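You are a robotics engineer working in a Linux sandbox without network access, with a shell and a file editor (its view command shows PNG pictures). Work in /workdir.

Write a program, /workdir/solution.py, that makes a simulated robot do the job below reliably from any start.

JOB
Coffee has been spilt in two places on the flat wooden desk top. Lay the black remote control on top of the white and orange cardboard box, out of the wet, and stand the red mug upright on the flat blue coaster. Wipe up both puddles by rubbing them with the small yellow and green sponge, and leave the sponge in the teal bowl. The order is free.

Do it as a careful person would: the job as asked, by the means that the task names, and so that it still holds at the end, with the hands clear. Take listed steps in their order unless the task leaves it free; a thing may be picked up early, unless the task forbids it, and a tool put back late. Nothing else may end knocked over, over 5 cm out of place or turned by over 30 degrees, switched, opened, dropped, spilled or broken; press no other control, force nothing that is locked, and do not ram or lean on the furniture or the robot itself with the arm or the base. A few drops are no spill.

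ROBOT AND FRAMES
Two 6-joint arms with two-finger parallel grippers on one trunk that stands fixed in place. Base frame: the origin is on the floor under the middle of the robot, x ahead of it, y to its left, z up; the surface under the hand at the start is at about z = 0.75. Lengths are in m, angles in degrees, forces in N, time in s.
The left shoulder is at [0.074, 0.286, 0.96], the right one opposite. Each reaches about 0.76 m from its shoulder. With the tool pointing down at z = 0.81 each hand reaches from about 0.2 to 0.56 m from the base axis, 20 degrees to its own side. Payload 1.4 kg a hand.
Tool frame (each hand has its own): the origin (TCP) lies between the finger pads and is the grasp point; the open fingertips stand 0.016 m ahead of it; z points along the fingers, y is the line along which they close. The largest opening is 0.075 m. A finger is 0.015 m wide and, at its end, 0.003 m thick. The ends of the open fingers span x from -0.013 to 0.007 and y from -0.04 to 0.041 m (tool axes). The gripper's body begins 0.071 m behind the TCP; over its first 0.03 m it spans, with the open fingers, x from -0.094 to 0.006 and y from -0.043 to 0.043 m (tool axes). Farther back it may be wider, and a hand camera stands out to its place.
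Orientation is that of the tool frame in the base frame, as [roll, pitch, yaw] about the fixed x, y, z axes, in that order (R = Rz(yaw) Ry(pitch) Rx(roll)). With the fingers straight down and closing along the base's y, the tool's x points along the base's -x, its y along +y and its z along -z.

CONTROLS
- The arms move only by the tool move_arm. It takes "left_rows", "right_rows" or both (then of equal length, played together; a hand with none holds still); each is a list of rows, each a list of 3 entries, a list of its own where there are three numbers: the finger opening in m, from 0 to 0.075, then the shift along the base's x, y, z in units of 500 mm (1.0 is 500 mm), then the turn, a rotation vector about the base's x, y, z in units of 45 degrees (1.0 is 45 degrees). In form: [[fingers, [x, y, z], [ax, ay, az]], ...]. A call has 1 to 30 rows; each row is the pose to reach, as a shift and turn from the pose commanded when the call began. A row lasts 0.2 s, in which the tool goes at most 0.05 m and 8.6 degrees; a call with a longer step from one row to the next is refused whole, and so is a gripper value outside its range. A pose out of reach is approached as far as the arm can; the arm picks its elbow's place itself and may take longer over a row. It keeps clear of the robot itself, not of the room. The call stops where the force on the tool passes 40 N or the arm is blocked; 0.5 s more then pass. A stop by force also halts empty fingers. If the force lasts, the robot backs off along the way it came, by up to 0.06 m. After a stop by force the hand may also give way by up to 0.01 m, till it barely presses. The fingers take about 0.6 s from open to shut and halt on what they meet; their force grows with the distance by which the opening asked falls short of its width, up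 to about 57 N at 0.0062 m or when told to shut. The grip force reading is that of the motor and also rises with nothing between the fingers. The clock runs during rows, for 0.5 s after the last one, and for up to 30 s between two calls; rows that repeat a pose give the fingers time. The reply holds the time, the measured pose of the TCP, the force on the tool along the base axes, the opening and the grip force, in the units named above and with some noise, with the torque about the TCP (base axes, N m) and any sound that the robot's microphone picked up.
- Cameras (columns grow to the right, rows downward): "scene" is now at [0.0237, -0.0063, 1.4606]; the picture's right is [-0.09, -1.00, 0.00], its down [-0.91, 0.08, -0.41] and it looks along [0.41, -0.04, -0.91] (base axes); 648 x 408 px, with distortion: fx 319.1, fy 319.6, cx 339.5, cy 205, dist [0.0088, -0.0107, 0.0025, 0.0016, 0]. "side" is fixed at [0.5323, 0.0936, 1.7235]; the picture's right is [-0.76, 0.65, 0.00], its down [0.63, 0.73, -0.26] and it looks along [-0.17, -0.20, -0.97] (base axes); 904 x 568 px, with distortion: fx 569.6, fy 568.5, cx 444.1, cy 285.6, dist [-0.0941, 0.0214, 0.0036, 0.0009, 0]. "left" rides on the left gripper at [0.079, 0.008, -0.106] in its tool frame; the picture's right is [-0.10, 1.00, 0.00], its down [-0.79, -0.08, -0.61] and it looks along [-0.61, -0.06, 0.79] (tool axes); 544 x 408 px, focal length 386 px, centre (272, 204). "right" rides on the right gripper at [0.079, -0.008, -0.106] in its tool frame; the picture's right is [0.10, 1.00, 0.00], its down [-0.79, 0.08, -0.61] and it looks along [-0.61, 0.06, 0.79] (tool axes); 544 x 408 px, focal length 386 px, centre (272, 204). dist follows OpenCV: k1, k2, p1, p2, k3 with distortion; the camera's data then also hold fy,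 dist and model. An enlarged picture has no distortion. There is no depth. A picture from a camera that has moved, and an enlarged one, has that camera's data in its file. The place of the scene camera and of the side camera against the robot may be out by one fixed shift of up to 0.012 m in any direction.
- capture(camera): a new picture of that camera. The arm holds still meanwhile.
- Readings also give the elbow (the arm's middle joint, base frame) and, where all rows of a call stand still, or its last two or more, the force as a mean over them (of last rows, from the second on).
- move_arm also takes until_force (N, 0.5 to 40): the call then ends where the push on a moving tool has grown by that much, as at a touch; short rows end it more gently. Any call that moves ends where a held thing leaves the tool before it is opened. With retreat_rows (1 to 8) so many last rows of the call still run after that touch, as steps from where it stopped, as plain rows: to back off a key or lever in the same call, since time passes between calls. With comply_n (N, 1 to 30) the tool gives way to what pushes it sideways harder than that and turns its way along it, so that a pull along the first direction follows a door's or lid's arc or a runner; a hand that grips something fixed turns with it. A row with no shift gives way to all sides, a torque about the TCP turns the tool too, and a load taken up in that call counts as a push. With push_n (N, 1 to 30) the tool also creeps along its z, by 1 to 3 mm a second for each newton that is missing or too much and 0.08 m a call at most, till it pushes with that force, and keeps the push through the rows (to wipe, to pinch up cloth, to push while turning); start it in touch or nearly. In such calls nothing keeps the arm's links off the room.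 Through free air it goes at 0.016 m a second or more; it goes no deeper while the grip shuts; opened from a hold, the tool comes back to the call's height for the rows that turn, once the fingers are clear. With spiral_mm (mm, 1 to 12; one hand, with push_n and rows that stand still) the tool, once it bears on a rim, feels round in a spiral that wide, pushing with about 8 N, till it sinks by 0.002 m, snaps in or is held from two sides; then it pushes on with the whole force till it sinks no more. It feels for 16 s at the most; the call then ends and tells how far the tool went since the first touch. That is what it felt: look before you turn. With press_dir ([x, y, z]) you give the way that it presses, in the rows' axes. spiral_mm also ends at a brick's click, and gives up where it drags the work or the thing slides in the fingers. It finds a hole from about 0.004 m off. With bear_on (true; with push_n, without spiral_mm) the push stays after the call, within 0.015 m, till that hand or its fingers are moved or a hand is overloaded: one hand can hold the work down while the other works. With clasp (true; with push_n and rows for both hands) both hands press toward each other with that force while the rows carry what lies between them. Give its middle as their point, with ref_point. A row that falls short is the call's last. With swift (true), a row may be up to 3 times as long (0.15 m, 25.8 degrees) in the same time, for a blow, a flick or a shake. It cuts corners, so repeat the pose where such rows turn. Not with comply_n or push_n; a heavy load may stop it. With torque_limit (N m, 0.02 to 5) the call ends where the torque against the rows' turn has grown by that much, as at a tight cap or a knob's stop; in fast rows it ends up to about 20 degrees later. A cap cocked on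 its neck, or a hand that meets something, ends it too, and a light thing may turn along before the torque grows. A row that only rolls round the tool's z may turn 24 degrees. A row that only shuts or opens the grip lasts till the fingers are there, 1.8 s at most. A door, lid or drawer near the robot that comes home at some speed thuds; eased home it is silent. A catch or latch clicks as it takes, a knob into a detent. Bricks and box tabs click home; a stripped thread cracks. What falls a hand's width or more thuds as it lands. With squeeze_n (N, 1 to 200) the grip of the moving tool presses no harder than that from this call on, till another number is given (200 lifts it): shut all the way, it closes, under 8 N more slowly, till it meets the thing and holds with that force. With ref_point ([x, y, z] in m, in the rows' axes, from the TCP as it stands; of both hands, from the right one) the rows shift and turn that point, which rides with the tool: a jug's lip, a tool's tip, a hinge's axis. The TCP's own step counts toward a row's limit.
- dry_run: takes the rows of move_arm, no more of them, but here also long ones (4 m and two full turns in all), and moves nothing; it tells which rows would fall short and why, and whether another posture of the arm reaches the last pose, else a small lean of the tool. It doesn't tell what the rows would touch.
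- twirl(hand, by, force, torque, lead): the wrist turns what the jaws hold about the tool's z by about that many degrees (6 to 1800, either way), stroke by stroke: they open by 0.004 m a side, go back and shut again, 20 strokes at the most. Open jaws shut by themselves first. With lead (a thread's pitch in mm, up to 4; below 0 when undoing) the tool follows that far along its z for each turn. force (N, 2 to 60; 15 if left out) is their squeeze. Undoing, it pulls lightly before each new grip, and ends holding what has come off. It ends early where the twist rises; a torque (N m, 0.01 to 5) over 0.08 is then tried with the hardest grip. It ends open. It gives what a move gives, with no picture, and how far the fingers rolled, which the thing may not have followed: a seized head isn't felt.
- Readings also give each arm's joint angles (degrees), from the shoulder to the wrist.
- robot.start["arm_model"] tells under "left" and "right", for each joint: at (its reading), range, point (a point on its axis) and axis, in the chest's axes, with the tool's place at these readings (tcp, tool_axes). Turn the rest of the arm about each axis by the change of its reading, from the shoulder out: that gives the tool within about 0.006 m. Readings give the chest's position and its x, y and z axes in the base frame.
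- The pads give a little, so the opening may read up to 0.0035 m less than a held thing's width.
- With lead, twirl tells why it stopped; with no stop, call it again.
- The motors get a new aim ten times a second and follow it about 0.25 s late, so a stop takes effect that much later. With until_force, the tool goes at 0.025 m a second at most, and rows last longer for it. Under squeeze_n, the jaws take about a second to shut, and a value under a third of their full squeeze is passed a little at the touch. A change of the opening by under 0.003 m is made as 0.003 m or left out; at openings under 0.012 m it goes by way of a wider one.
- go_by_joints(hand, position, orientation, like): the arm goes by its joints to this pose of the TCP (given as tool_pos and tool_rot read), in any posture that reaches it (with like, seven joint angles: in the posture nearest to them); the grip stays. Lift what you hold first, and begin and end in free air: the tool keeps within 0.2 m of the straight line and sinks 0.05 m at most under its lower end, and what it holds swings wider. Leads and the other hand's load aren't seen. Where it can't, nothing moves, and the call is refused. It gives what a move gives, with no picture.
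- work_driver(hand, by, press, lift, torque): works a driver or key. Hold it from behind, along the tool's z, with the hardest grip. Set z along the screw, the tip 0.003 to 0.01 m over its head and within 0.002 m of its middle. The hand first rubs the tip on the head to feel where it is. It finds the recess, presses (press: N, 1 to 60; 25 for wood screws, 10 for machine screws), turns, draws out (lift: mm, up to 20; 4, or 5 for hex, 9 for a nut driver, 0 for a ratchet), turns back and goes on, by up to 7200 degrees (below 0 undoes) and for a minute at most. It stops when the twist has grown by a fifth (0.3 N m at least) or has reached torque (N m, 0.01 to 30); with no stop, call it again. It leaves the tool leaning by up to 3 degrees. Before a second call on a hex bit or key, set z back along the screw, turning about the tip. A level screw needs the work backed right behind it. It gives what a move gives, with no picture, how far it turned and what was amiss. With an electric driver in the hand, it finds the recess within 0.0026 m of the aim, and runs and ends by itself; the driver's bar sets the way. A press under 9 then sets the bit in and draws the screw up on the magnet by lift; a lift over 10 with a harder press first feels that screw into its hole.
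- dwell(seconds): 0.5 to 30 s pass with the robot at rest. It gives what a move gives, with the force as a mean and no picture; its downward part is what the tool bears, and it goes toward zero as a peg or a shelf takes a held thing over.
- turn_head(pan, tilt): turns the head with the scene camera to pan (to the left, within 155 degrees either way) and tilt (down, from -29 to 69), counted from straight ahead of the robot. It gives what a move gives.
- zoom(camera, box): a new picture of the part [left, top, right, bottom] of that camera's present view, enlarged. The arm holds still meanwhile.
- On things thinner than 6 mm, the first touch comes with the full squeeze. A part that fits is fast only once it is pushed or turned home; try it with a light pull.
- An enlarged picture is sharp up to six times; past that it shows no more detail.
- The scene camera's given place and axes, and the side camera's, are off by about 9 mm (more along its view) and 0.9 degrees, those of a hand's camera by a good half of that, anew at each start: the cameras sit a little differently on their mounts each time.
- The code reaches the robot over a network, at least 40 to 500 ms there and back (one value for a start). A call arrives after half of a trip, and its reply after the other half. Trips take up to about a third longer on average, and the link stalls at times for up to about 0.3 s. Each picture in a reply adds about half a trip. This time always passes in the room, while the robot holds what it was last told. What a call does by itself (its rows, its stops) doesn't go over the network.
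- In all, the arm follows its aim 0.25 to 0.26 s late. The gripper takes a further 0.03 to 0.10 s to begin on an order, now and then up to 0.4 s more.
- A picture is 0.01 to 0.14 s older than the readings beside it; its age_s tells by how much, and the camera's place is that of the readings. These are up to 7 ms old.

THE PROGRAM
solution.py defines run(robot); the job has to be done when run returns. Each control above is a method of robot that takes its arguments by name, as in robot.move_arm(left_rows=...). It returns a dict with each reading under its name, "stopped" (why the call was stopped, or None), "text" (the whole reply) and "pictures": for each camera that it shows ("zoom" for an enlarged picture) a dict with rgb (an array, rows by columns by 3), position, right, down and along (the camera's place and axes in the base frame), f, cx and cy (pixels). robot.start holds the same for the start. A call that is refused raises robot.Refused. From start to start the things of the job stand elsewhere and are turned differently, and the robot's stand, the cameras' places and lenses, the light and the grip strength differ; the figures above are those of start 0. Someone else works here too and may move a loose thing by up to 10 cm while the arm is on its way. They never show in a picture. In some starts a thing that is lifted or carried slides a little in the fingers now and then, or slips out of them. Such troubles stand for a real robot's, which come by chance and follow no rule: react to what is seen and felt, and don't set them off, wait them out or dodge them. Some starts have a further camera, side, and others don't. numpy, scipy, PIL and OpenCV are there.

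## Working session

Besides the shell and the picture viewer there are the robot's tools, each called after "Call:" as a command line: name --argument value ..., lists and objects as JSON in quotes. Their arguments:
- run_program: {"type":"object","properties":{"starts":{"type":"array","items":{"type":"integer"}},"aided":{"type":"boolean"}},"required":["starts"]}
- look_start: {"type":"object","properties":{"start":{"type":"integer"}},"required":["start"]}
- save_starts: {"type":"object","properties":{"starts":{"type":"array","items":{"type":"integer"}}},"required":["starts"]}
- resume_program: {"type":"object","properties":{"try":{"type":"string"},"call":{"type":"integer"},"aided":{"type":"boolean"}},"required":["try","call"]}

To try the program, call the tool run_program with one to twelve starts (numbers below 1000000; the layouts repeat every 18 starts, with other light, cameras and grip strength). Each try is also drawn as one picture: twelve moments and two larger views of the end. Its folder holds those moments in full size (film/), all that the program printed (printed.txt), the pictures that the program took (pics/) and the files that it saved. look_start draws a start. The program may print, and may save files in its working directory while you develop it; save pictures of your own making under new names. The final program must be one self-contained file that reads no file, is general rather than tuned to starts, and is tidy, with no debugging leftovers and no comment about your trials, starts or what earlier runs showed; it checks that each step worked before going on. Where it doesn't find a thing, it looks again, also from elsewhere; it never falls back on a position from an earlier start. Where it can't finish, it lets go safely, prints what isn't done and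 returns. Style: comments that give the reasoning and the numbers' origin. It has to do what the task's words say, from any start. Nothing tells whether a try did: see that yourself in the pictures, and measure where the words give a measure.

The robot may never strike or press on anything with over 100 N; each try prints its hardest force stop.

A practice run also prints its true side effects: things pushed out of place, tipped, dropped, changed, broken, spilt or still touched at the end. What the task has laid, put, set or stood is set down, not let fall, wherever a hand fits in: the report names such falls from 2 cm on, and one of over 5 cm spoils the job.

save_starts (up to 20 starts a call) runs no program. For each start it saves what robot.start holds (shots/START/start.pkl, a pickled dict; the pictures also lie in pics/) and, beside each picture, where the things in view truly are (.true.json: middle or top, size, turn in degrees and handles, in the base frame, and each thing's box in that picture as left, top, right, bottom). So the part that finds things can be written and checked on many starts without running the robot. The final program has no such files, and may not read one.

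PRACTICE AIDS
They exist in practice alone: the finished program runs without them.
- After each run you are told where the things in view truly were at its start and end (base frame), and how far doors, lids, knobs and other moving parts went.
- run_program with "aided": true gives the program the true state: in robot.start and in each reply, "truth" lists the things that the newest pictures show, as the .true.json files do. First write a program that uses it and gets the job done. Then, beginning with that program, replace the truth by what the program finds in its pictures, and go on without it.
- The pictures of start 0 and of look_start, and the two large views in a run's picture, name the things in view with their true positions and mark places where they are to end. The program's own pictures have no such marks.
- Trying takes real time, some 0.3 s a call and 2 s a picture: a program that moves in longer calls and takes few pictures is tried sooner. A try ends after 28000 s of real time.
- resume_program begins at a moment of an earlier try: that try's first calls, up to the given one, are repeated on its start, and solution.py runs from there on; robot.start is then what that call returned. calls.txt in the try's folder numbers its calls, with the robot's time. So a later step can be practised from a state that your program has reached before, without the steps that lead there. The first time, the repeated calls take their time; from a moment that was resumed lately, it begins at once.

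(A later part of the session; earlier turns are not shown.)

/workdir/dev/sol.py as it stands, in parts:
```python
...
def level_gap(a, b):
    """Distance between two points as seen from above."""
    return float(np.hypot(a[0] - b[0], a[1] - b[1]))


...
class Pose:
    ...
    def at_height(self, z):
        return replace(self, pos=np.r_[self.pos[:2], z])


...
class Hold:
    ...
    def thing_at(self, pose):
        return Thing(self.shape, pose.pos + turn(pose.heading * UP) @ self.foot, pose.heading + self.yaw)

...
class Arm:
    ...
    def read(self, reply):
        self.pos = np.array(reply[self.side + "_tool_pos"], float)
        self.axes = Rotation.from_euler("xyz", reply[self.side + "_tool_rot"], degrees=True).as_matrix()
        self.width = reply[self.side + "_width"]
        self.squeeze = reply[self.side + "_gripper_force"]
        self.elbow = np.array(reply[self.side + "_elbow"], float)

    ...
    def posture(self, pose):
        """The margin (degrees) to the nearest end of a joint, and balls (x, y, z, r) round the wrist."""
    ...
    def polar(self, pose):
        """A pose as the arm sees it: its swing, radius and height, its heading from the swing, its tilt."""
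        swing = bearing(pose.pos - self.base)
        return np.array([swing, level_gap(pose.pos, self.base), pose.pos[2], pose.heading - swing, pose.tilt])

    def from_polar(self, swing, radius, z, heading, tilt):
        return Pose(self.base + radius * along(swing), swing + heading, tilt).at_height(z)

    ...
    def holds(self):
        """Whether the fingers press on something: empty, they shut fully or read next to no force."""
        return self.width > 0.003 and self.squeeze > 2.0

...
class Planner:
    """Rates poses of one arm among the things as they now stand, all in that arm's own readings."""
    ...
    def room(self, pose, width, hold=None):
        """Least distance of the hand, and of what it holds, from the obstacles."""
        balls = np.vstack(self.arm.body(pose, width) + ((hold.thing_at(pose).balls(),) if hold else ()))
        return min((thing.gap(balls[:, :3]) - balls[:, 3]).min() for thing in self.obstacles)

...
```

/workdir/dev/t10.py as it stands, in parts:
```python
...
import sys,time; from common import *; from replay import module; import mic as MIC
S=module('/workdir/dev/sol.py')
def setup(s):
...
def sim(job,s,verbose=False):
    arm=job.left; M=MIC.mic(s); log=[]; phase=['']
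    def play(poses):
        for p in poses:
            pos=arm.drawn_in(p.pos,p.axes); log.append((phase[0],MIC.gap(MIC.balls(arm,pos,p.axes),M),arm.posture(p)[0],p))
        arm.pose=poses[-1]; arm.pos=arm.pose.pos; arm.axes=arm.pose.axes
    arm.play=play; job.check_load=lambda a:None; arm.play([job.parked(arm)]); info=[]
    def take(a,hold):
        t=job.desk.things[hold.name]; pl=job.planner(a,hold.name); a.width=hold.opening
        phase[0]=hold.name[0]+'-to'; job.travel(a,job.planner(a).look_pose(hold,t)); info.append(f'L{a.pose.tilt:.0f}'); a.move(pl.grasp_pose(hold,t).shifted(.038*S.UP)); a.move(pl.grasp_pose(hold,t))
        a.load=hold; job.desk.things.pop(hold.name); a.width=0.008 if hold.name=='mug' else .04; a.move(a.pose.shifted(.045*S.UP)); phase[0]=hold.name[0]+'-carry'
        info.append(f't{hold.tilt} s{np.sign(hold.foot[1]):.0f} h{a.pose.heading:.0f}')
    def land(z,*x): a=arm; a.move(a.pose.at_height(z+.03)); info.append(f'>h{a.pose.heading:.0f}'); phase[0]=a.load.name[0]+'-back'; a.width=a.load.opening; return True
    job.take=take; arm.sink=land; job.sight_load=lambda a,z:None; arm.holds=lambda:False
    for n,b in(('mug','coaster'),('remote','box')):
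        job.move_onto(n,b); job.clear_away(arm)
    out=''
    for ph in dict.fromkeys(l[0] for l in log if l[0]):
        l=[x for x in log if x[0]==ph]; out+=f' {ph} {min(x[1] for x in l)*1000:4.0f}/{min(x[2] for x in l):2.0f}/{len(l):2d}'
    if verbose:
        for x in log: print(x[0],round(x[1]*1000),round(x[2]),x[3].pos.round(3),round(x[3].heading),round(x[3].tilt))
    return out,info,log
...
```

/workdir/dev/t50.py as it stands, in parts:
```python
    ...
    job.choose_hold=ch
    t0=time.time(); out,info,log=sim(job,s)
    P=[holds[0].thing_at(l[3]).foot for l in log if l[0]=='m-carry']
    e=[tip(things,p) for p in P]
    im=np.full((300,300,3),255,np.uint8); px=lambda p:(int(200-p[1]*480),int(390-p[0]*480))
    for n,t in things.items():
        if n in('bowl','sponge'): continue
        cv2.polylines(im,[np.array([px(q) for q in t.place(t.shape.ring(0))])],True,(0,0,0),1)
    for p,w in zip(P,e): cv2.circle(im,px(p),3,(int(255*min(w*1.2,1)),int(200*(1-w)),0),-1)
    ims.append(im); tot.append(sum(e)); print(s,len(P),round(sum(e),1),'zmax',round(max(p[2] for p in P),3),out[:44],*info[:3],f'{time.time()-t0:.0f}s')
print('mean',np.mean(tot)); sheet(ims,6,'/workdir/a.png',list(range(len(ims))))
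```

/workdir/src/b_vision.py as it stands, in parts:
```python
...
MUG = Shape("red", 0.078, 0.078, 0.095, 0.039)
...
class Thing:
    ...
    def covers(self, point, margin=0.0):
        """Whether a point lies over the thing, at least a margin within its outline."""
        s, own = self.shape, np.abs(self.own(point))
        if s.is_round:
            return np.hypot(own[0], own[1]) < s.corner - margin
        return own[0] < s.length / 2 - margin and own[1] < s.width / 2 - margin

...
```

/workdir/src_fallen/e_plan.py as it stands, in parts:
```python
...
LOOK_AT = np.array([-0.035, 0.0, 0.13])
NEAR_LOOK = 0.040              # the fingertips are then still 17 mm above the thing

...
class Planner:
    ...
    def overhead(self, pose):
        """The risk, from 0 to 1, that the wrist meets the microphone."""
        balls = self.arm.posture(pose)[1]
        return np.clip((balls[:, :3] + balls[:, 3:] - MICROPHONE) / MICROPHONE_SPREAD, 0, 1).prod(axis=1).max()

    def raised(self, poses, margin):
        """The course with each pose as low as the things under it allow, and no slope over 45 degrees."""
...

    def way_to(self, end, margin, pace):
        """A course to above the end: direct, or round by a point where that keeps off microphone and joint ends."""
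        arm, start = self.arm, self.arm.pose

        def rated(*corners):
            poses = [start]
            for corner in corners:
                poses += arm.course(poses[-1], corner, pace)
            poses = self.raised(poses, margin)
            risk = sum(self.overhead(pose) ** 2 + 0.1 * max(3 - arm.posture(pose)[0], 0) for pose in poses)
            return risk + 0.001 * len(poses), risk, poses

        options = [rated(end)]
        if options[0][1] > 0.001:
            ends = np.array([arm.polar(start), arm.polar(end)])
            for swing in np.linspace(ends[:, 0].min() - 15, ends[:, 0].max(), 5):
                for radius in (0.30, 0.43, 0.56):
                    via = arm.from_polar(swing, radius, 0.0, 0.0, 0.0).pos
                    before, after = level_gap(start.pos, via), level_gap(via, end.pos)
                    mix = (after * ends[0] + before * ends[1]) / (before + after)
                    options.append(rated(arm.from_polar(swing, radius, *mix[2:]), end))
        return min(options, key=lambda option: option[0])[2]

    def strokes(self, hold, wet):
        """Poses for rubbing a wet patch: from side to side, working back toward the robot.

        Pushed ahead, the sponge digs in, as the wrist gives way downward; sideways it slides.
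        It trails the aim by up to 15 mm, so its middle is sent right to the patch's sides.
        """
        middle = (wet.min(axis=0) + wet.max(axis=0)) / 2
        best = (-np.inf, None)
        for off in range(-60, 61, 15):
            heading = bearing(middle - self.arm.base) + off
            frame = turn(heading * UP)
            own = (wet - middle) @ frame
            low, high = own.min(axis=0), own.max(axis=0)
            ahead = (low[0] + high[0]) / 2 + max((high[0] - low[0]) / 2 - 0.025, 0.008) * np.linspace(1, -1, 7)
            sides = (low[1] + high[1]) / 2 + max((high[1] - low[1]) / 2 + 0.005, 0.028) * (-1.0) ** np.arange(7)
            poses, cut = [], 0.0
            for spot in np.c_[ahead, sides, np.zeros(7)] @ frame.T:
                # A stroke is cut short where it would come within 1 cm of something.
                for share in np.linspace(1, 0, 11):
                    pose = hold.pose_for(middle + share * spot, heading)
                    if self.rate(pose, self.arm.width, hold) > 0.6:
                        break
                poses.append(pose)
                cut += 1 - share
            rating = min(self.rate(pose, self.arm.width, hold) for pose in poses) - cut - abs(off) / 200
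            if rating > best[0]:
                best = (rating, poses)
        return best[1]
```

View /workdir/a.png

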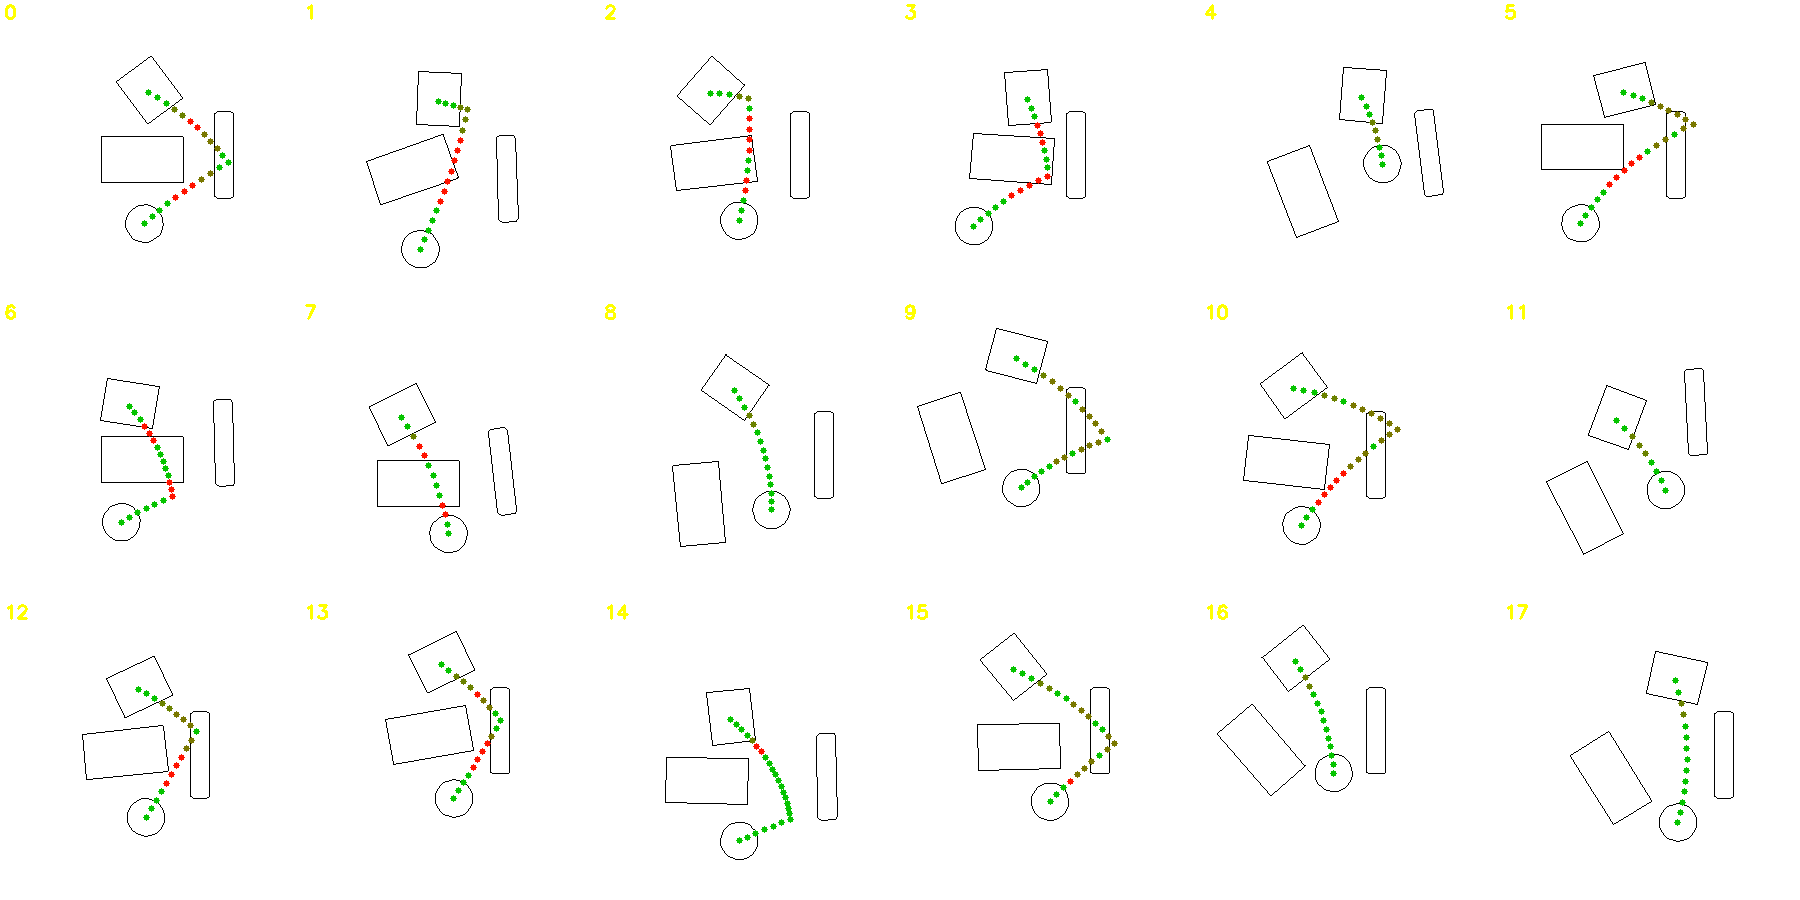

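```bash
cd /workdir; cat dev/edit.py; python3 - <<'E'
import sys; sys.path.insert(0,'dev')
s=open('src/e_plan.py').read()
a=s.index('    def way_to('); b=s.index('    def strokes(')
s=s[:a]+'''    def teeters(self, pose):
        """The height of the edges under a carried mug: should it slip there, they would trip it up."""
        load = self.arm.load
        if not load or load.shape is not MUG:
            return 0.0
        foot = load.thing_at(pose).foot
        return sum(thing.shape.height for thing in self.obstacles
                   if thing.covers(foot, -MUG.corner) and not thing.covers(foot, 0.01))

    def way_to(self, end, margin, pace):
        """A course to above the end: direct, or round about where that keeps off microphone, joint ends and edges."""
        arm, start = self.arm, self.arm.pose
        ends = np.array([arm.polar(start), arm.polar(end)])

        def course(*vias):
            spots = [start.pos] + [arm.from_polar(swing, radius, 0.0, 0.0, 0.0).pos for swing, radius in vias]
            way = np.cumsum([level_gap(a, b) for a, b in zip(spots, spots[1:] + [end.pos])]) + 1e-6
            poses = [start]
            for via, share in zip(vias, way / way[-1]):
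                poses += arm.course(poses[-1], arm.from_polar(*via, *(ends[0] + share * (ends[1] - ends[0]))[2:]), pace)
            return poses + arm.course(poses[-1], end, pace)

        def cost(poses):
            return sum(0.001 + EW * self.teeters(pose) for pose in poses)

        def risk(poses):
            return sum(self.overhead(pose) ** 2 + 0.1 * max(3 - arm.posture(pose)[0], 0) for pose in poses)

        courses = [course()] + [course(*{(swing, radius): None for radius in radii})
                                for swing in np.linspace(ends[:, 0].min() - 25, ends[:, 0].max(), 12)
                                for radii in itertools.permutations((0.30, 0.36, 0.43, 0.50, 0.56), 2)]
        best, least = None, np.inf
        for poses in sorted(courses, key=cost):
            if cost(poses) < least and cost(poses) + risk([pose.at_height(min(start.pos[2], end.pos[2])) for pose in poses]) < least:
                poses = self.raised(poses, margin)
                if cost(poses) + risk(poses) < least:
                    best, least = poses, cost(poses) + risk(poses)
        return best

'''+s[b:]
s=s.replace('NEAR_LOOK = 0.040','import os; EW=float(os.environ.get("EW",0.1))\nNEAR_LOOK = 0.040')
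open('src/e_plan.py','w').write(s)
E
bash dev/build.sh; cd dev; (EW=0.1 timeout 570 python3 t50.py > /tmp/o1.txt; ) ; cat /tmp/o1.txt
```

```text
def sub(path,old,new,count=1):
    path='/workdir/src/'+path
    s=open(path).read(); assert s.count(old)>=1,(path,old); open(path,'w').write(s.replace(old,new,count))
def between(path,start,end,new):
    path='/workdir/src/'+path
    s=open(path).read(); a=s.index(start); b=s.index(end,a) if end else len(s); open(path,'w').write(s[:a]+new+s[b:])
0 39 4.1 zmax 0.846  m-to  116/ 8/30 m-carry   57/26/39 m-back   L10 t56 s-1 h-83 >h11 9s
1 25 3.8 zmax 0.846  m-to  117/ 7/26 m-carry   56/13/25 m-back   L10 t56 s-1 h-55 >h22 8s
2 17 4.2 zmax 0.846  m-to  124/ 8/24 m-carry   71/19/17 m-back   L10 t56 s-1 h-16 >h39 10s
3 23 4.3 zmax 0.846  m-to  149/ 8/26 m-carry  100/15/23 m-back   L10 t56 s-1 h-56 >h35 4s
4 12 1.2 zmax 0.807  m-to  132/ 8/30 m-carry   77/26/12 m-back   L20 t56 s-1 h30 >h8 2s
5 24 3.8 zmax 0.846  m-to  149/ 8/24 m-carry   87/19/24 m-back   L10 t56 s-1 h-40 >h36 17s
6 22 4.8 zmax 0.846  m-to  129/ 8/28 m-carry   66/15/22 m-back   L10 t56 s-1 h-70 >h34 10s
7 26 5.2 zmax 0.862  m-to   73/ 8/26 m-carry   55/17/26 m-back   L10 t56 s1 h37 >h-1 5s
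8 18 1.0 zmax 0.807  m-to  121/ 8/30 m-carry   51/24/18 m-back   L10 t56 s-1 h36 >h24 2s
9 35 3.7 zmax 0.807  m-to  171/ 8/22 m-carry   78/15/35 m-back   L20 t56 s-1 h-33 >h19 11s
10 27 4.2 zmax 0.838  m-to  145/ 8/24 m-carry   81/19/27 m-back   L10 t56 s-1 h-43 >h42 14s
11 12 1.2 zmax 0.807  m-to   70/ 8/29 m-carry   91/28/12 m-back   L10 t56 s-1 h16 >h46 2s
12 34 3.3 zmax 0.846  m-to  115/ 8/25 m-carry   73/26/34 m-back   L10 t56 s-1 h-51 >h13 7s
13 33 3.6 zmax 0.838  m-to  163/ 8/28 m-carry   78/14/33 m-back   L10 t56 s-1 h40 >h14 21s
14 30 2.3 zmax 0.846  m-to   89/ 8/32 m-carry   48/15/30 m-back   L10 t50 s-1 h-103 >h33 5s
15 28 3.9 zmax 0.846  m-to  143/ 8/24 m-carry   62/18/28 m-back   L10 t56 s-1 h-43 >h29 6s
16 19 1.0 zmax 0.838  m-to  161/ 8/28 m-carry   66/15/19 m-back   L10 t56 s-1 h53 >h33 7s
17 17 1.0 zmax 0.83  m-to  105/ 8/25 m-carry   88/14/17 m-back   L10 t56 s-1 h-50 >h17 2s
mean 3.157222222222222
```

View /workdir/a.png

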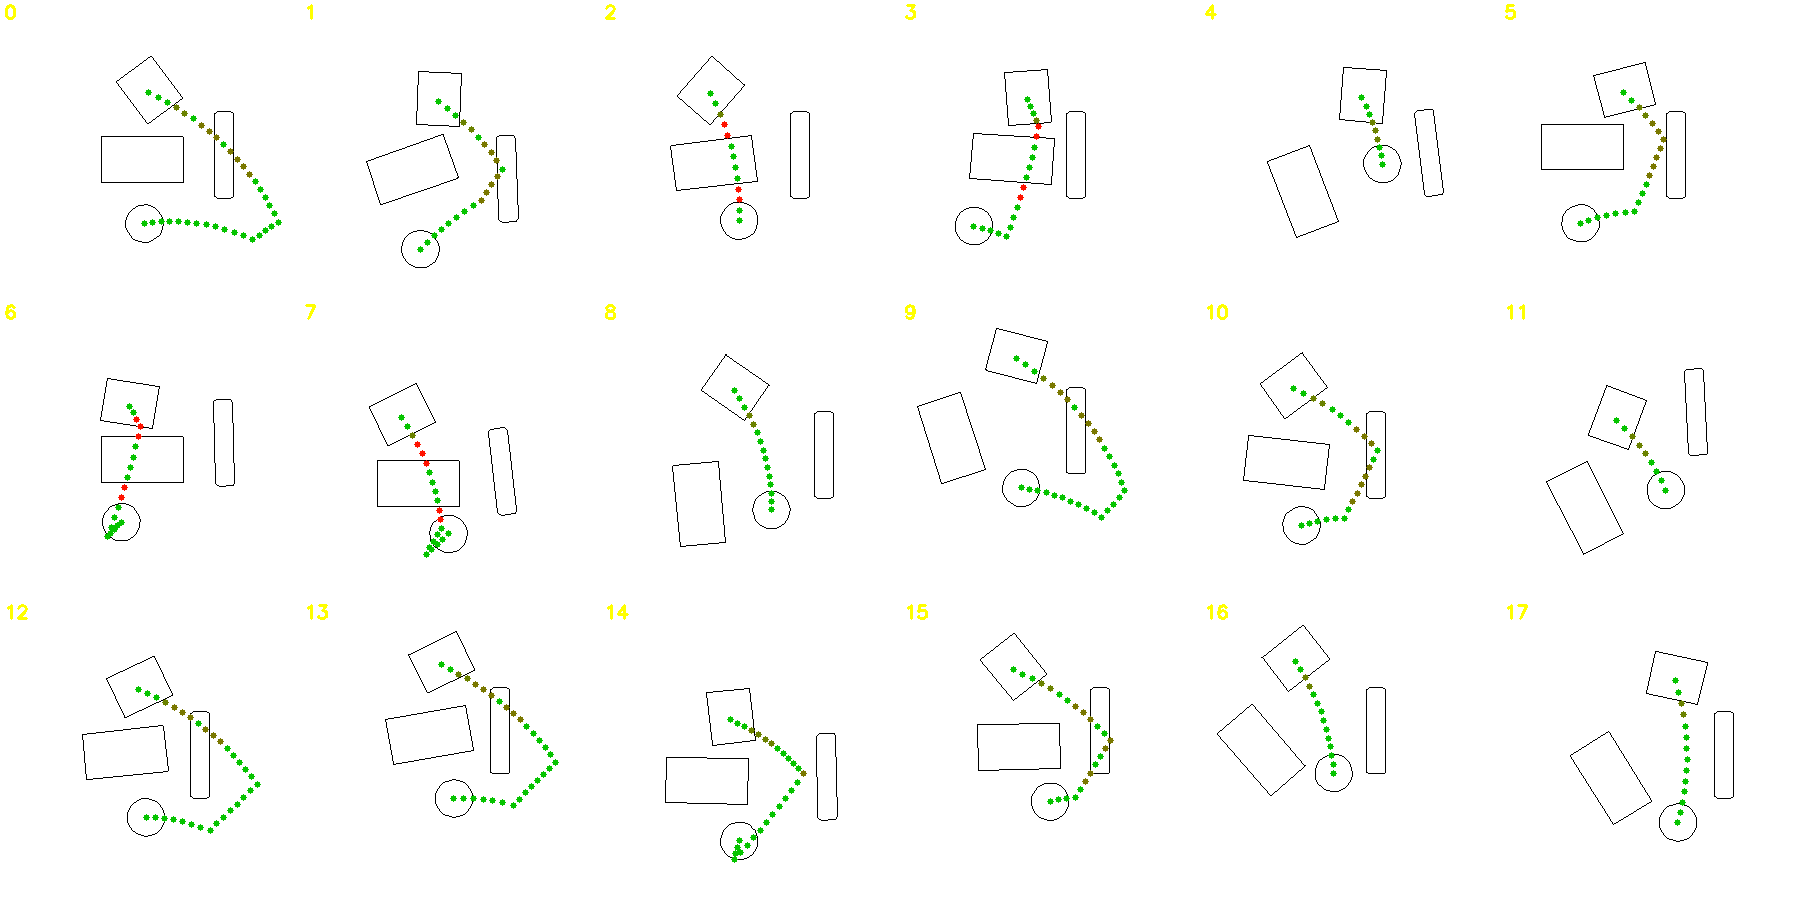

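```bash
cd /workdir/dev; sed -i "s/for n,b in(('mug','coaster'),('remote','box')):/for n,b in((('mug','coaster'),('remote','box'))[::int(os.environ.get('ORD',1))]):/" t10.py
python3 - <<'E'
s=open('t50.py').read()
s=s.replace("t0=time.time(); out,info,log=sim(job,s)","""t0=time.time()
    try: out,info,log=sim(job,s)
    except S.Setback as e: print(s,e); continue
    if os.environ.get('ORD')=='-1': things['remote']=job.desk.things['remote']; holds=holds[::-1]
    last=[l[3] for l in log if l[0]=='m-carry'][-1]; job.desk.things={n:things[n] for n in('box','remote')}
    rm=S.Planner(job.left,job.desk).room(last.at_height(0.767+0.084),0.01); rmin=min(l[2] for l in log if l[0]=='m-back')""")
s=s.replace("out[:44],*info[:3],","out,*info,'room',round(rm*1000),")
open('t50.py','w').write(s)
E
(ORD=-1 EW=0.1 timeout 570 python3 t50.py > /tmp/o1.txt; ) ; cat /tmp/o1.txt
```

```text
0 29 3.0 zmax 0.846  r-to  152/ 8/30 r-carry   54/15/20 r-back   44/ 8/34 m-to  116/ 8/29 m-carry   43/23/29 m-back   54/ 8/31 L20 t35 s0 h-0 >h-90 L10 t50 s-1 h-83 >h11 room 20 18s
1 25 1.2 zmax 0.846  r-to   97/ 8/29 r-carry   35/21/20 r-back   27/ 8/30 m-to  117/ 8/25 m-carry   53/15/25 m-back   68/ 8/28 L10 t25 s0 h2 >h-71 L10 t50 s-1 h-55 >h22 room 20 11s
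2 27 3.0 zmax 0.846  r-to  134/ 8/29 r-carry   62/15/19 r-back   54/ 8/34 m-to  124/ 8/23 m-carry   56/21/27 m-back   67/ 8/30 L10 t25 s0 h0 >h-83 L10 t50 s-1 h-16 >h39 room 20 18s
3 34 1.3 zmax 0.854  r-to  131/ 8/26 r-carry  165/19/16 r-back  141/ 8/26 m-to  149/ 8/25 m-carry  100/21/34 m-back  104/ 8/27 L10 t30 s0 h0 >h66 L10 t50 s-1 h-56 >h35 room 20 3s
4 12 1.2 zmax 0.807  r-to  152/ 8/31 r-carry  146/11/20 r-back  151/ 8/22 m-to  132/ 8/30 m-carry   78/27/12 m-back   82/ 8/29 L20 t40 s0 h7 >h21 L20 t56 s-1 h30 >h8 room 58 2s
5 28 1.2 zmax 0.838  r-to  131/ 8/27 r-carry  107/14/19 r-back  115/ 8/28 m-to  149/ 8/24 m-carry   95/19/28 m-back  109/ 8/27 L10 t40 s0 h-0 >h80 L10 t56 s-1 h-40 >h36 room 33 16s
6 34 4.5 zmax 0.854  r-to  143/ 8/31 r-carry   56/14/21 r-back   47/ 8/34 m-to  133/ 8/25 m-carry   62/24/34 m-back   76/ 8/28 L20 t40 s0 h2 >h-90 L10 t50 s-1 h-60 >h34 room 20 16s
7 35 1.7 zmax 0.854  r-to   96/ 8/29 r-carry   53/18/22 r-back   42/ 8/32 m-to   73/ 8/26 m-carry   76/ 7/35 m-back   77/ 8/28 L10 t25 s0 h7 >h-90 L10 t56 s1 h37 >h40 room 20 7s
8 18 1.0 zmax 0.807  r-to  152/ 8/30 r-carry  124/10/20 r-back  154/ 8/21 m-to  121/ 8/30 m-carry   54/25/18 m-back   68/ 8/28 L20 t30 s0 h-0 >h5 L10 t56 s-1 h36 >h24 room 46 2s
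9 22 1.1 zmax 0.807  r-to  176/ 8/28 r-carry  127/28/22 r-back  131/ 8/21 m-to  171/ 8/22 m-carry   82/14/22 m-back   87/ 8/35 L10 t40 s0 h-0 >h18 L20 t56 s-1 h-33 >h29 room 97 14s
10 30 1.3 zmax 0.846  r-to  130/ 8/26 r-carry   90/17/22 r-back   97/ 8/29 m-to  145/ 8/24 m-carry   89/18/30 m-back   94/ 8/29 L10 t25 s0 h0 >h84 L10 t56 s-1 h-43 >h52 room 20 17s
11 13 1.2 zmax 0.807  r-to  106/ 8/30 r-carry   97/ 9/20 r-back  129/ 8/20 m-to   70/ 8/29 m-carry   61/38/13 m-back   75/ 8/24 L20 t40 s0 h3 >h27 L10 t56 s-1 h16 >h16 room 28 2s
12 27 1.5 zmax 0.846  r-to  134/ 8/28 r-carry  104/13/17 r-back  113/ 7/28 m-to  116/ 8/23 m-carry   72/20/27 m-back   73/ 8/30 L10 t25 s0 h0 >h76 L10 t50 s-1 h-41 >h23 room 20 5s
13 33 1.6 zmax 0.838  r-to  190/ 3/29 r-carry   69/ 3/22 r-back   56/ 8/39 m-to  164/ 8/28 m-carry   52/11/33 m-back   59/ 8/35 L20 t25 s0 h0 >h-80 L10 t50 s-1 h50 >h4 room 20 42s
14 29 1.6 zmax 0.846  r-to   96/ 8/30 r-carry   38/14/21 r-back   33/ 8/34 m-to   89/ 8/32 m-carry   50/26/29 m-back   62/ 8/26 L10 t25 s0 h1 >h-91 L10 t50 s-1 h-103 >h33 room 20 7s
15 28 1.2 zmax 0.854  r-to  190/ 8/29 r-carry  126/14/16 r-back  134/ 8/27 m-to  144/ 8/23 m-carry   48/14/28 m-back   59/ 8/34 L20 t35 s0 h0 >h71 L10 t50 s-1 h-33 >h29 room 21 10s
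16 19 1.0 zmax 0.838  r-to  176/ 8/28 r-carry  101/14/29 r-back  104/ 8/25 m-to  161/ 8/28 m-carry   68/16/19 m-back   81/ 8/36 L10 t30 s0 h-0 >h41 L10 t56 s-1 h53 >h32 room 59 33s
17 18 1.0 zmax 0.83  r-to  152/ 8/29 r-carry  144/14/16 r-back  119/ 8/23 m-to  105/ 8/25 m-carry   86/15/18 m-back   87/ 8/30 L20 t25 s0 h-0 >h32 L10 t56 s-1 h-50 >h17 room 89 2s
mean 1.655
```

View /workdir/a.png

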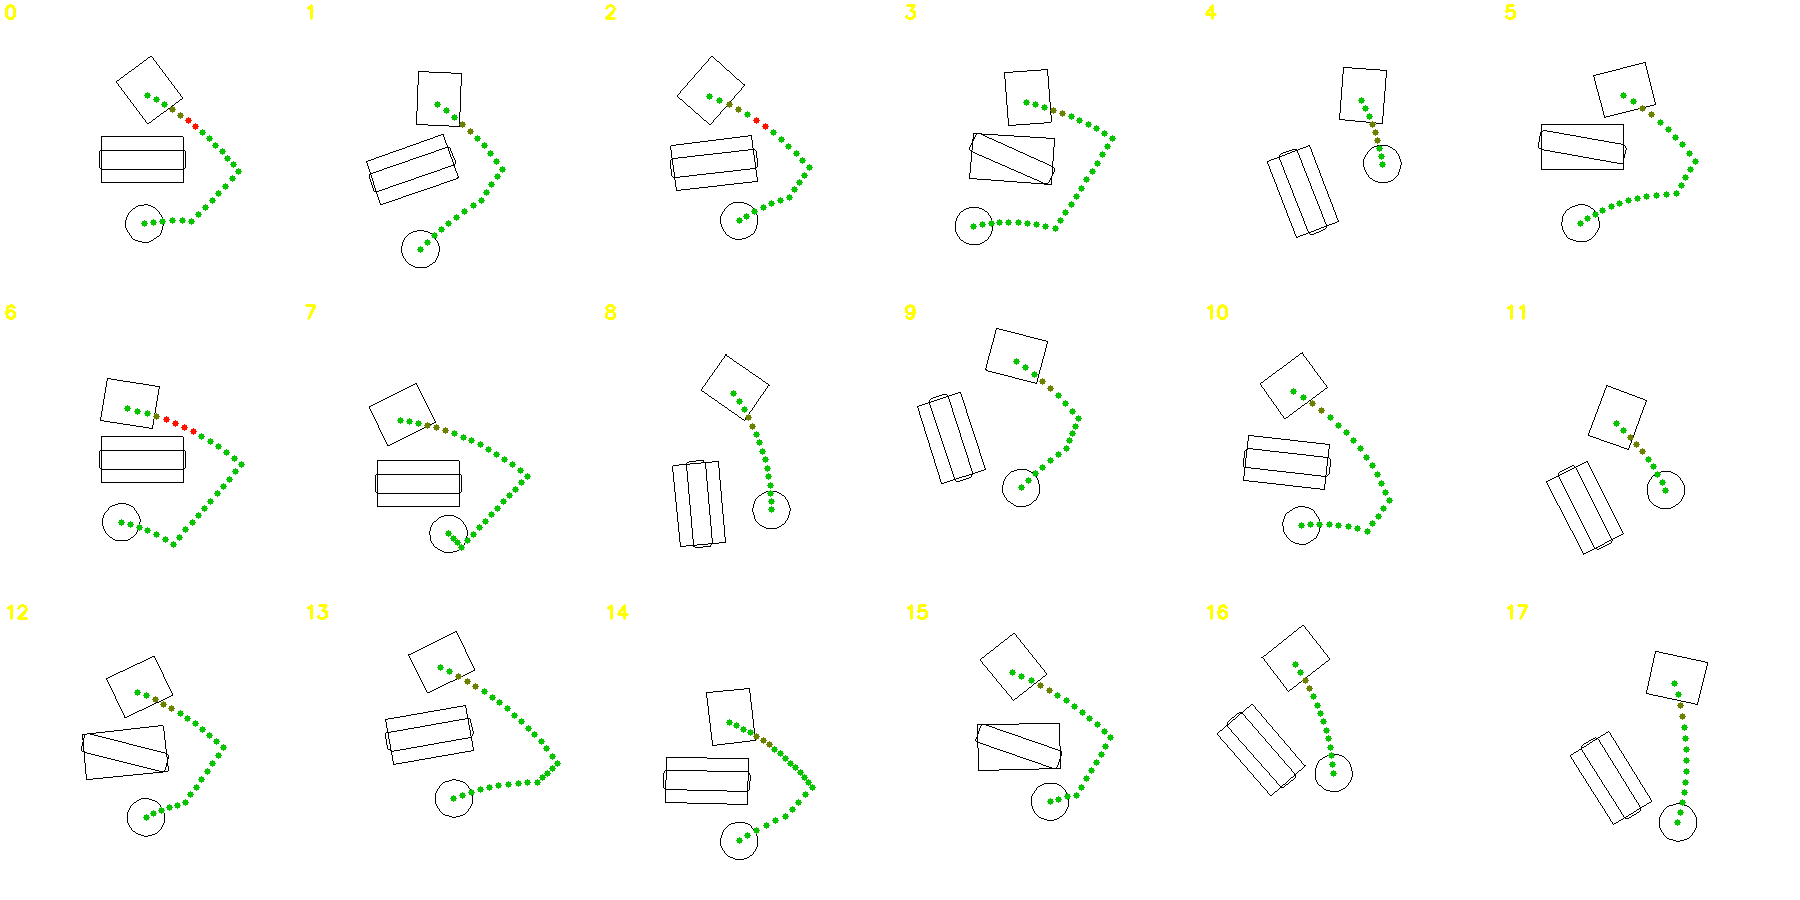

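```bash
cd /workdir/dev; cat mic.py; cat ../src_v18/[a-y]_*.py > /tmp/sol18.py; sed "s#/workdir/dev/sol.py#/tmp/sol18.py#" t10.py > t10_old.py; timeout 500 python3 t10_old.py | cut -c1-200
```

```text
"""mic.py RUN...: least gap between the left wrist and the microphone along the commanded rows"""
import sys; from common import *; from replay import module
OFF={0:(0,0),1:(-.05,.05),2:(0,.05),3:(0,.1),4:(0,0),5:(0,.1),6:(0,0),7:(-.05,.05),8:(0,0),9:(.05,.1),10:(0,.1),11:(-.05,.05),12:(0,.05),13:(.05,.05),14:(-.05,0),15:(.05,.05),16:(.05,.1),17:(0,0)}
def mic(start):
    o=np.r_[np.array(OFF[start%18])-OFF[1],0]
    B=[]
    for a,b,r in (((.557,.226,1.10),(.553,.243,1.145),.01),((.55,.245,1.16),(.50,.28,1.31),.028),((.54,.255,1.175),(.53,.265,1.205),.045),((.6,.09,1.28),(.6,-.4,1.25),.02),((.6,.09,1.28),(.55,.24,1.2),.012)):
        B+=[np.r_[np.array(a)+(np.array(b)-a)*t+o,r] for t in np.linspace(0,1,14)]
    return np.array(B)
def balls(arm,pos,axes):
    wrist,link,out=arm.wrist(pos,axes); centre=wrist+0.074*link; front=np.cross(link,np.cross([0,0,1.],out))
    rest=np.array([(x,y,-0.076) for x in (0.006,-0.094) for y in (-0.043,0.043)])@axes.T+pos
    return np.vstack([np.r_[centre,.035],np.r_[centre+.055*front,.037],np.r_[wrist,.05],np.c_[rest,np.full(4,.005)]])
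def gap(B,M): return (np.linalg.norm(B[:,None,:3]-M[:,:3],axis=2)-B[:,None,3]-M[:,3]).min()
if __name__=='__main__':
  S=module('/workdir/dev/sol.py')
  for run in sys.argv[1:]:
    L=pickle.load(open(f'/workdir/runs/{run}/log.pkl','rb')); M=mic(int(run.split('start')[1]))
    class R: start=L[0][2]
    arms={s:S.Arm(R,s) for s in('left','right')}; res=[]
    for i,(n,k,r) in enumerate(L):
        if n!='move_arm': continue
        s='left' if 'left_rows' in k else 'right'; a=arms[s]
        for j,row in enumerate(k[s+'_rows']):
            p=a.pos+0.5*np.array(row[1]); A=S.turn(45*np.array(row[2]))@a.axes
            res.append((gap(balls(a,p,A),M),i,j,s[0],p.round(3).tolist()))
        a.read(r)
    res.sort(); seen=[]; out=[]
    for g,i,j,s,p in res:
        if all(abs(i-x)>4 for x in seen): seen.append(i); out.append(f'{g*1000:.0f}mm@{i}.{j}{s}{p}')
    print(run,*out[:3])
 0  m-to  116/ 8/30 m-carry   57/26/25 m-back   69/ 8/32 r-to  123/ 8/29 r-carry   58/11/20 r-back   48/ 8/33 L10 t56 s-1 h-83 >h11 L20 t30 s0 h-0 >h-90 3s
 1  m-to  117/ 7/26 m-carry   71/13/22 m-back   70/ 8/28 r-to   95/ 8/28 r-carry   39/21/17 r-back   32/ 8/27 L10 t56 s-1 h-55 >h22 L10 t25 s0 h2 >h-71 3s
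 2  m-to  124/ 8/24 m-carry   71/19/21 m-back   85/ 8/30 r-to  131/ 8/28 r-carry   67/15/19 r-back   59/ 8/31 L10 t56 s-1 h-16 >h39 L10 t25 s0 h0 >h-83 4s
 3  m-to  149/ 8/26 m-carry   98/23/22 m-back  116/ 8/27 r-to  133/ 8/26 r-carry  148/15/20 r-back  140/ 8/24 L10 t56 s-1 h-56 >h35 L10 t25 s0 h0 >h76 4s
 4  m-to  128/ 8/29 m-carry   77/26/12 m-back   79/ 8/29 r-to  149/ 8/30 r-carry  142/13/19 r-back  155/ 8/20 L20 t56 s-1 h30 >h8 L20 t40 s0 h7 >h21 1s
 5  m-to  149/ 8/24 m-carry   98/19/27 m-back  107/ 8/30 r-to  133/ 8/27 r-carry  109/15/20 r-back  117/ 8/24 L10 t56 s-1 h-40 >h36 L10 t40 s0 h-0 >h80 4s
 6  m-to  129/ 8/28 m-carry   67/26/23 m-back   86/ 8/27 r-to  149/ 8/29 r-carry   61/14/20 r-back   53/ 8/33 L10 t56 s-1 h-70 >h34 L20 t40 s0 h2 >h-90 4s
 7  m-to   73/ 8/26 m-carry   55/24/18 m-back   59/ 8/26 r-to   95/ 8/27 r-carry   58/20/21 r-back   47/ 8/28 L10 t56 s1 h37 >h-1 L10 t25 s0 h7 >h-90 3s
 8  m-to  119/ 8/28 m-carry   51/24/18 m-back   64/ 8/31 r-to  123/ 8/29 r-carry  158/15/19 r-back  170/ 8/20 L10 t56 s-1 h36 >h24 L20 t35 s0 h-0 >h5 2s
 9  m-to  171/ 8/22 m-carry   78/15/27 m-back   80/ 8/32 r-to  173/ 8/27 r-carry  132/28/19 r-back  136/ 8/20 L20 t56 s-1 h-33 >h19 L10 t40 s0 h-0 >h18 3s
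10  m-to  145/ 8/24 m-carry   81/19/30 m-back   86/ 8/29 r-to  133/ 8/26 r-carry   94/16/21 r-back  100/ 8/24 L10 t56 s-1 h-43 >h42 L10 t25 s0 h0 >h84 4s
11  m-to   68/ 8/28 m-carry   91/28/12 m-back   90/ 8/26 r-to  104/ 8/28 r-carry  102/12/20 r-back  135/ 8/19 L10 t56 s-1 h16 >h46 L20 t35 s0 h3 >h27 1s
12  m-to  115/ 8/25 m-carry   70/26/22 m-back   79/ 8/32 r-to  131/ 8/27 r-carry  106/14/17 r-back  115/ 8/25 L10 t56 s-1 h-51 >h13 L10 t25 s0 h0 >h76 4s
13  m-to  162/ 8/28 m-carry   78/15/23 m-back   80/ 8/33 r-to  157/ 8/27 r-carry   85/22/16 r-back   75/ 8/28 L10 t56 s-1 h40 >h14 L20 t40 s0 h0 >h-70 4s
14  m-to   89/ 8/32 m-carry   48/26/29 m-back   60/ 8/26 r-to   97/ 8/29 r-carry   44/14/21 r-back   39/ 8/28 L10 t50 s-1 h-103 >h33 L10 t25 s0 h1 >h-91 3s
15  m-to  143/ 8/24 m-carry   62/18/28 m-back   76/ 8/31 r-to  157/ 8/27 r-carry  150/14/16 r-back  159/ 8/25 L10 t56 s-1 h-43 >h29 L20 t35 s0 h0 >h71 3s
16  m-to  158/ 8/28 m-carry   66/15/19 m-back   78/ 8/32 r-to  173/ 8/27 r-carry  153/28/16 r-back  149/ 8/20 L10 t56 s-1 h53 >h33 L10 t40 s0 h-0 >h41 3s
17  m-to  105/ 8/25 m-carry   88/14/17 m-back   78/ 8/31 r-to  123/ 8/29 r-carry  135/15/17 r-back  118/ 8/21 L10 t56 s-1 h-50 >h17 L20 t35 s0 h-0 >h32 1s
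```

```bash
cd /workdir/dev; cat dist.py chg.py | head -50; grep -l "has been moved" ../runs/*/printed.txt | while read f; do echo $f $(grep "has been moved" $f | cut -c1-40 | tr '\n' '|'); done
```

```text
from common import *
import sys
short={'mug':'mug','remote control':'rem','sponge':'spo','thermal box':'box','printed coaster':'coa','food bowl':'bowl','leather wallet':'wal'}
for f in sorted(glob.glob('/workdir/runs/01[0-9]_*/log.pkl')+glob.glob('/workdir/runs/00[7-9]_*/log.pkl')):
    L=pickle.load(open(f,'rb')); last={}; tcp={}; out=[]
    for i,(n,k,r) in enumerate(L):
        if not isinstance(r,dict): continue
        for s in('left','right'):
            if s+'_tool_pos' in r: tcp[s]=(np.array(r[s+'_tool_pos']),r[s+'_gripper_force'])
        for t in r.get('truth') or []:
            if t['name'] in short:
                c=np.array(t['centre']); nm=short[t['name']]
                if nm in last:
                    o,oy,held=last[nm]
                    now=any(np.linalg.norm(p-c)<.1 and g>2 for p,g in tcp.values())
                    if np.linalg.norm(c-o)>.025 and not held and not now: out.append(f"{i}:{nm}{o.round(2).tolist()}->{c.round(2).tolist()} {oy}->{t.get('yaw')}")
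                last[nm]=(c,t.get('yaw'),any(np.linalg.norm(p-c)<.1 and g>2 for p,g in tcp.values()))
    if out: print(f.split('/')[-2],*out)
"""every has_changed==True in these runs: which thing, and the truth"""
from replay import *
import io,contextlib
ims=[];labs=[]
for run in sys.argv[1:]:
    out=[]
    def hook(S,R):
        f=S.Desk.has_changed; g=S.Desk.survey; last={}
        def survey(self,view=None,names=S.NAMES,*aa):
            view=view or self.overview(); last['v']=view; last['s']=g(self,view,names,*aa); return last['s']
        def hc(self,*a):
            before=dict(self.things); r=f(self,*a)
            if r:
                T=truth_at(R.L,R.i); v=last['v']; ch=[n for n in before if n not in self.things or S.level_gap(before[n].foot,self.things[n].foot)>.012]
                out.append(f'{run} {R.i} '+str([(n,before[n].foot.round(3),(self.things[n].foot.round(3),round(float(self.things[n].support),2)) if n in self.things else 'gone',true_thing(S,T,n).foot.round(3) if n!='wallet' else 0) for n in ch]))
                im=(255*(v.rgb/255.)**.7).astype(np.uint8); im[v.hidden>0]=im[v.hidden>0]*0.75+(0,0,60)
                im=draw(S,v,[before[n] for n in ch],im,col=(0,255,0)); ims.append(draw(S,v,[self.things[n] for n in ch if n in self.things],im)); labs.append(f'{run[-2:]}:{R.i}')
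            return r
        S.Desk.has_changed=hc; S.Desk.survey=survey
    with contextlib.redirect_stdout(io.StringIO()): replay(run,hook=hook)
    print('\n'.join(out))
if ims: sheet(ims[:4],min(len(ims),2),'a.png',labs)
../runs/009_start3/printed.txt While standing the mug on the coaster: t|
../runs/013_start19/printed.txt While standing the mug on the coaster: t|
../runs/014_start29/printed.txt While standing the mug on the coaster: s|While laying the remote on the box: some|
../runs/014_start40/printed.txt While wiping up the coffee: something ha|While wiping up the coffee: something ha|While wiping up the coffee: something ha|While wiping up the coffee: something ha|
../runs/014_start45/printed.txt While laying the remote on the box: some|While laying the remote on the box: some|
../runs/014_start57/printed.txt While laying the remote on the box: some|
../runs/015_start29/printed.txt While laying the remote on the box: some|
../runs/015_start46/printed.txt While wiping up the coffee: something ha|While wiping up the coffee: something ha|While wiping up the coffee: something ha|While wiping up the coffee: something ha|While wiping up the coffee: something ha|While wiping up the coffee: something ha|
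../runs/015_start52/printed.txt While standing the mug on the coaster: s|
../runs/019_start212/printed.txt While standing the mug on the coaster: s|
../runs/024_start304/printed.txt While wiping up the coffee: something ha|While wiping up the coffee: something ha|While wiping up the coffee: something ha|While wiping up the coffee: something ha|
../runs/024_start310/printed.txt While standing the mug on the coaster: s|
../runs/024_start313/printed.txt While standing the mug on the coaster: s|
../runs/025_start396/printed.txt While standing the mug on the coaster: s|While laying the remote on the box: some|While standing the mug on the coaster: s|
../runs/027_start509/printed.txt While standing the mug on the coaster: s|
../runs/027_start512/printed.txt While standing the mug on the coaster: s|
../runs/027_start515/printed.txt While laying the remote on the box: some|
```

```bash
cd /workdir/dev; cat > t51.py <<'E'
from common import *
short={'mug':'mug','remote control':'rem','sponge':'spo','thermal box':'box','printed coaster':'coa','food bowl':'bowl','leather wallet':'wal'}
for f in sorted(glob.glob('/workdir/runs/0[12][0-9]_*/log.pkl')):
    if '/026' in f: continue
    L=pickle.load(open(f,'rb')); last={}; tcp={}; out=[]
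    for i,(n,k,r) in enumerate(L):
        if not isinstance(r,dict): continue
        for s in('left','right'):
            if s+'_tool_pos' in r: tcp[s]=(np.array(r[s+'_tool_pos']),r[s+'_gripper_force'],r[s+'_width'])
        for t in r.get('truth') or []:
            if t['name'] in short:
                c=np.array(t['centre']); nm=short[t['name']]
                now=any(np.linalg.norm(p-c)<.1 and g>2 for p,g,w in tcp.values()) and nm in('mug','rem','spo')
                if nm in last:
                    o,oy,held=last[nm]
                    if np.linalg.norm(c-o)>.025 and not held and not now: out.append(f"{i}:{nm}{o[:2].round(2).tolist()}->{c[:2].round(2).tolist()} {oy}->{t.get('yaw')} L{tcp['left'][0].round(2).tolist()} w{tcp['left'][2]:.3f}")
                last[nm]=(c,t.get('yaw'),now)
    if out: print(f.split('/')[-2],*out)
E
timeout 550 python3 t51.py
```

```text
013_start19 12:mug[0.31, 0.16]->[0.32, 0.22] -5.0->-11.0 L[0.3, 0.15, 0.89] w0.050
013_start23 43:box[0.51, 0.24]->[0.45, 0.21] -90.0->-93.0 L[0.4, 0.05, 0.86] w0.066
013_start29 46:box[0.38, 0.24]->[0.33, 0.15] -153.0->-153.0 L[0.49, 0.0, 0.86] w0.066
014_start29 12:mug[0.4, 0.08]->[0.43, 0.12] 156.0->160.0 L[0.37, 0.06, 0.92] w0.050
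015_start29 69:box[0.38, 0.24]->[0.34, 0.17] -153.0->-154.0 L[0.46, -0.0, 0.88] w0.066
015_start52 12:mug[0.47, 0.14]->[0.41, 0.14] 3.0->3.0 L[0.43, 0.07, 0.91] w0.050
019_start212 11:mug[0.32, 0.14]->[0.32, 0.2] 77.0->78.0 L[0.27, 0.18, 0.92] w0.050
024_start305 20:box[0.44, 0.18]->[0.48, 0.15] -148.0->-151.0 L[0.33, 0.07, 0.86] w0.050
024_start310 11:mug[0.45, 0.04]->[0.4, 0.07] 170.0->169.0 L[0.4, -0.02, 0.9] w0.050
024_start313 11:mug[0.33, 0.13]->[0.29, 0.18] 87.0->91.0 L[0.28, 0.07, 0.92] w0.050
025_start396 154:mug[0.36, -0.02]->[0.4, -0.02] -2.0->1.0 L[0.47, 0.08, 0.88] w0.042 222:mug[0.38, -0.02]->[0.46, 0.0] -38.0->10.0 L[0.24, 0.43, 1.0] w0.074
025_start417 14:mug[0.35, 0.25]->[0.37, 0.32] -56.0->-41.0 L[0.37, 0.28, 0.88] w0.050
```

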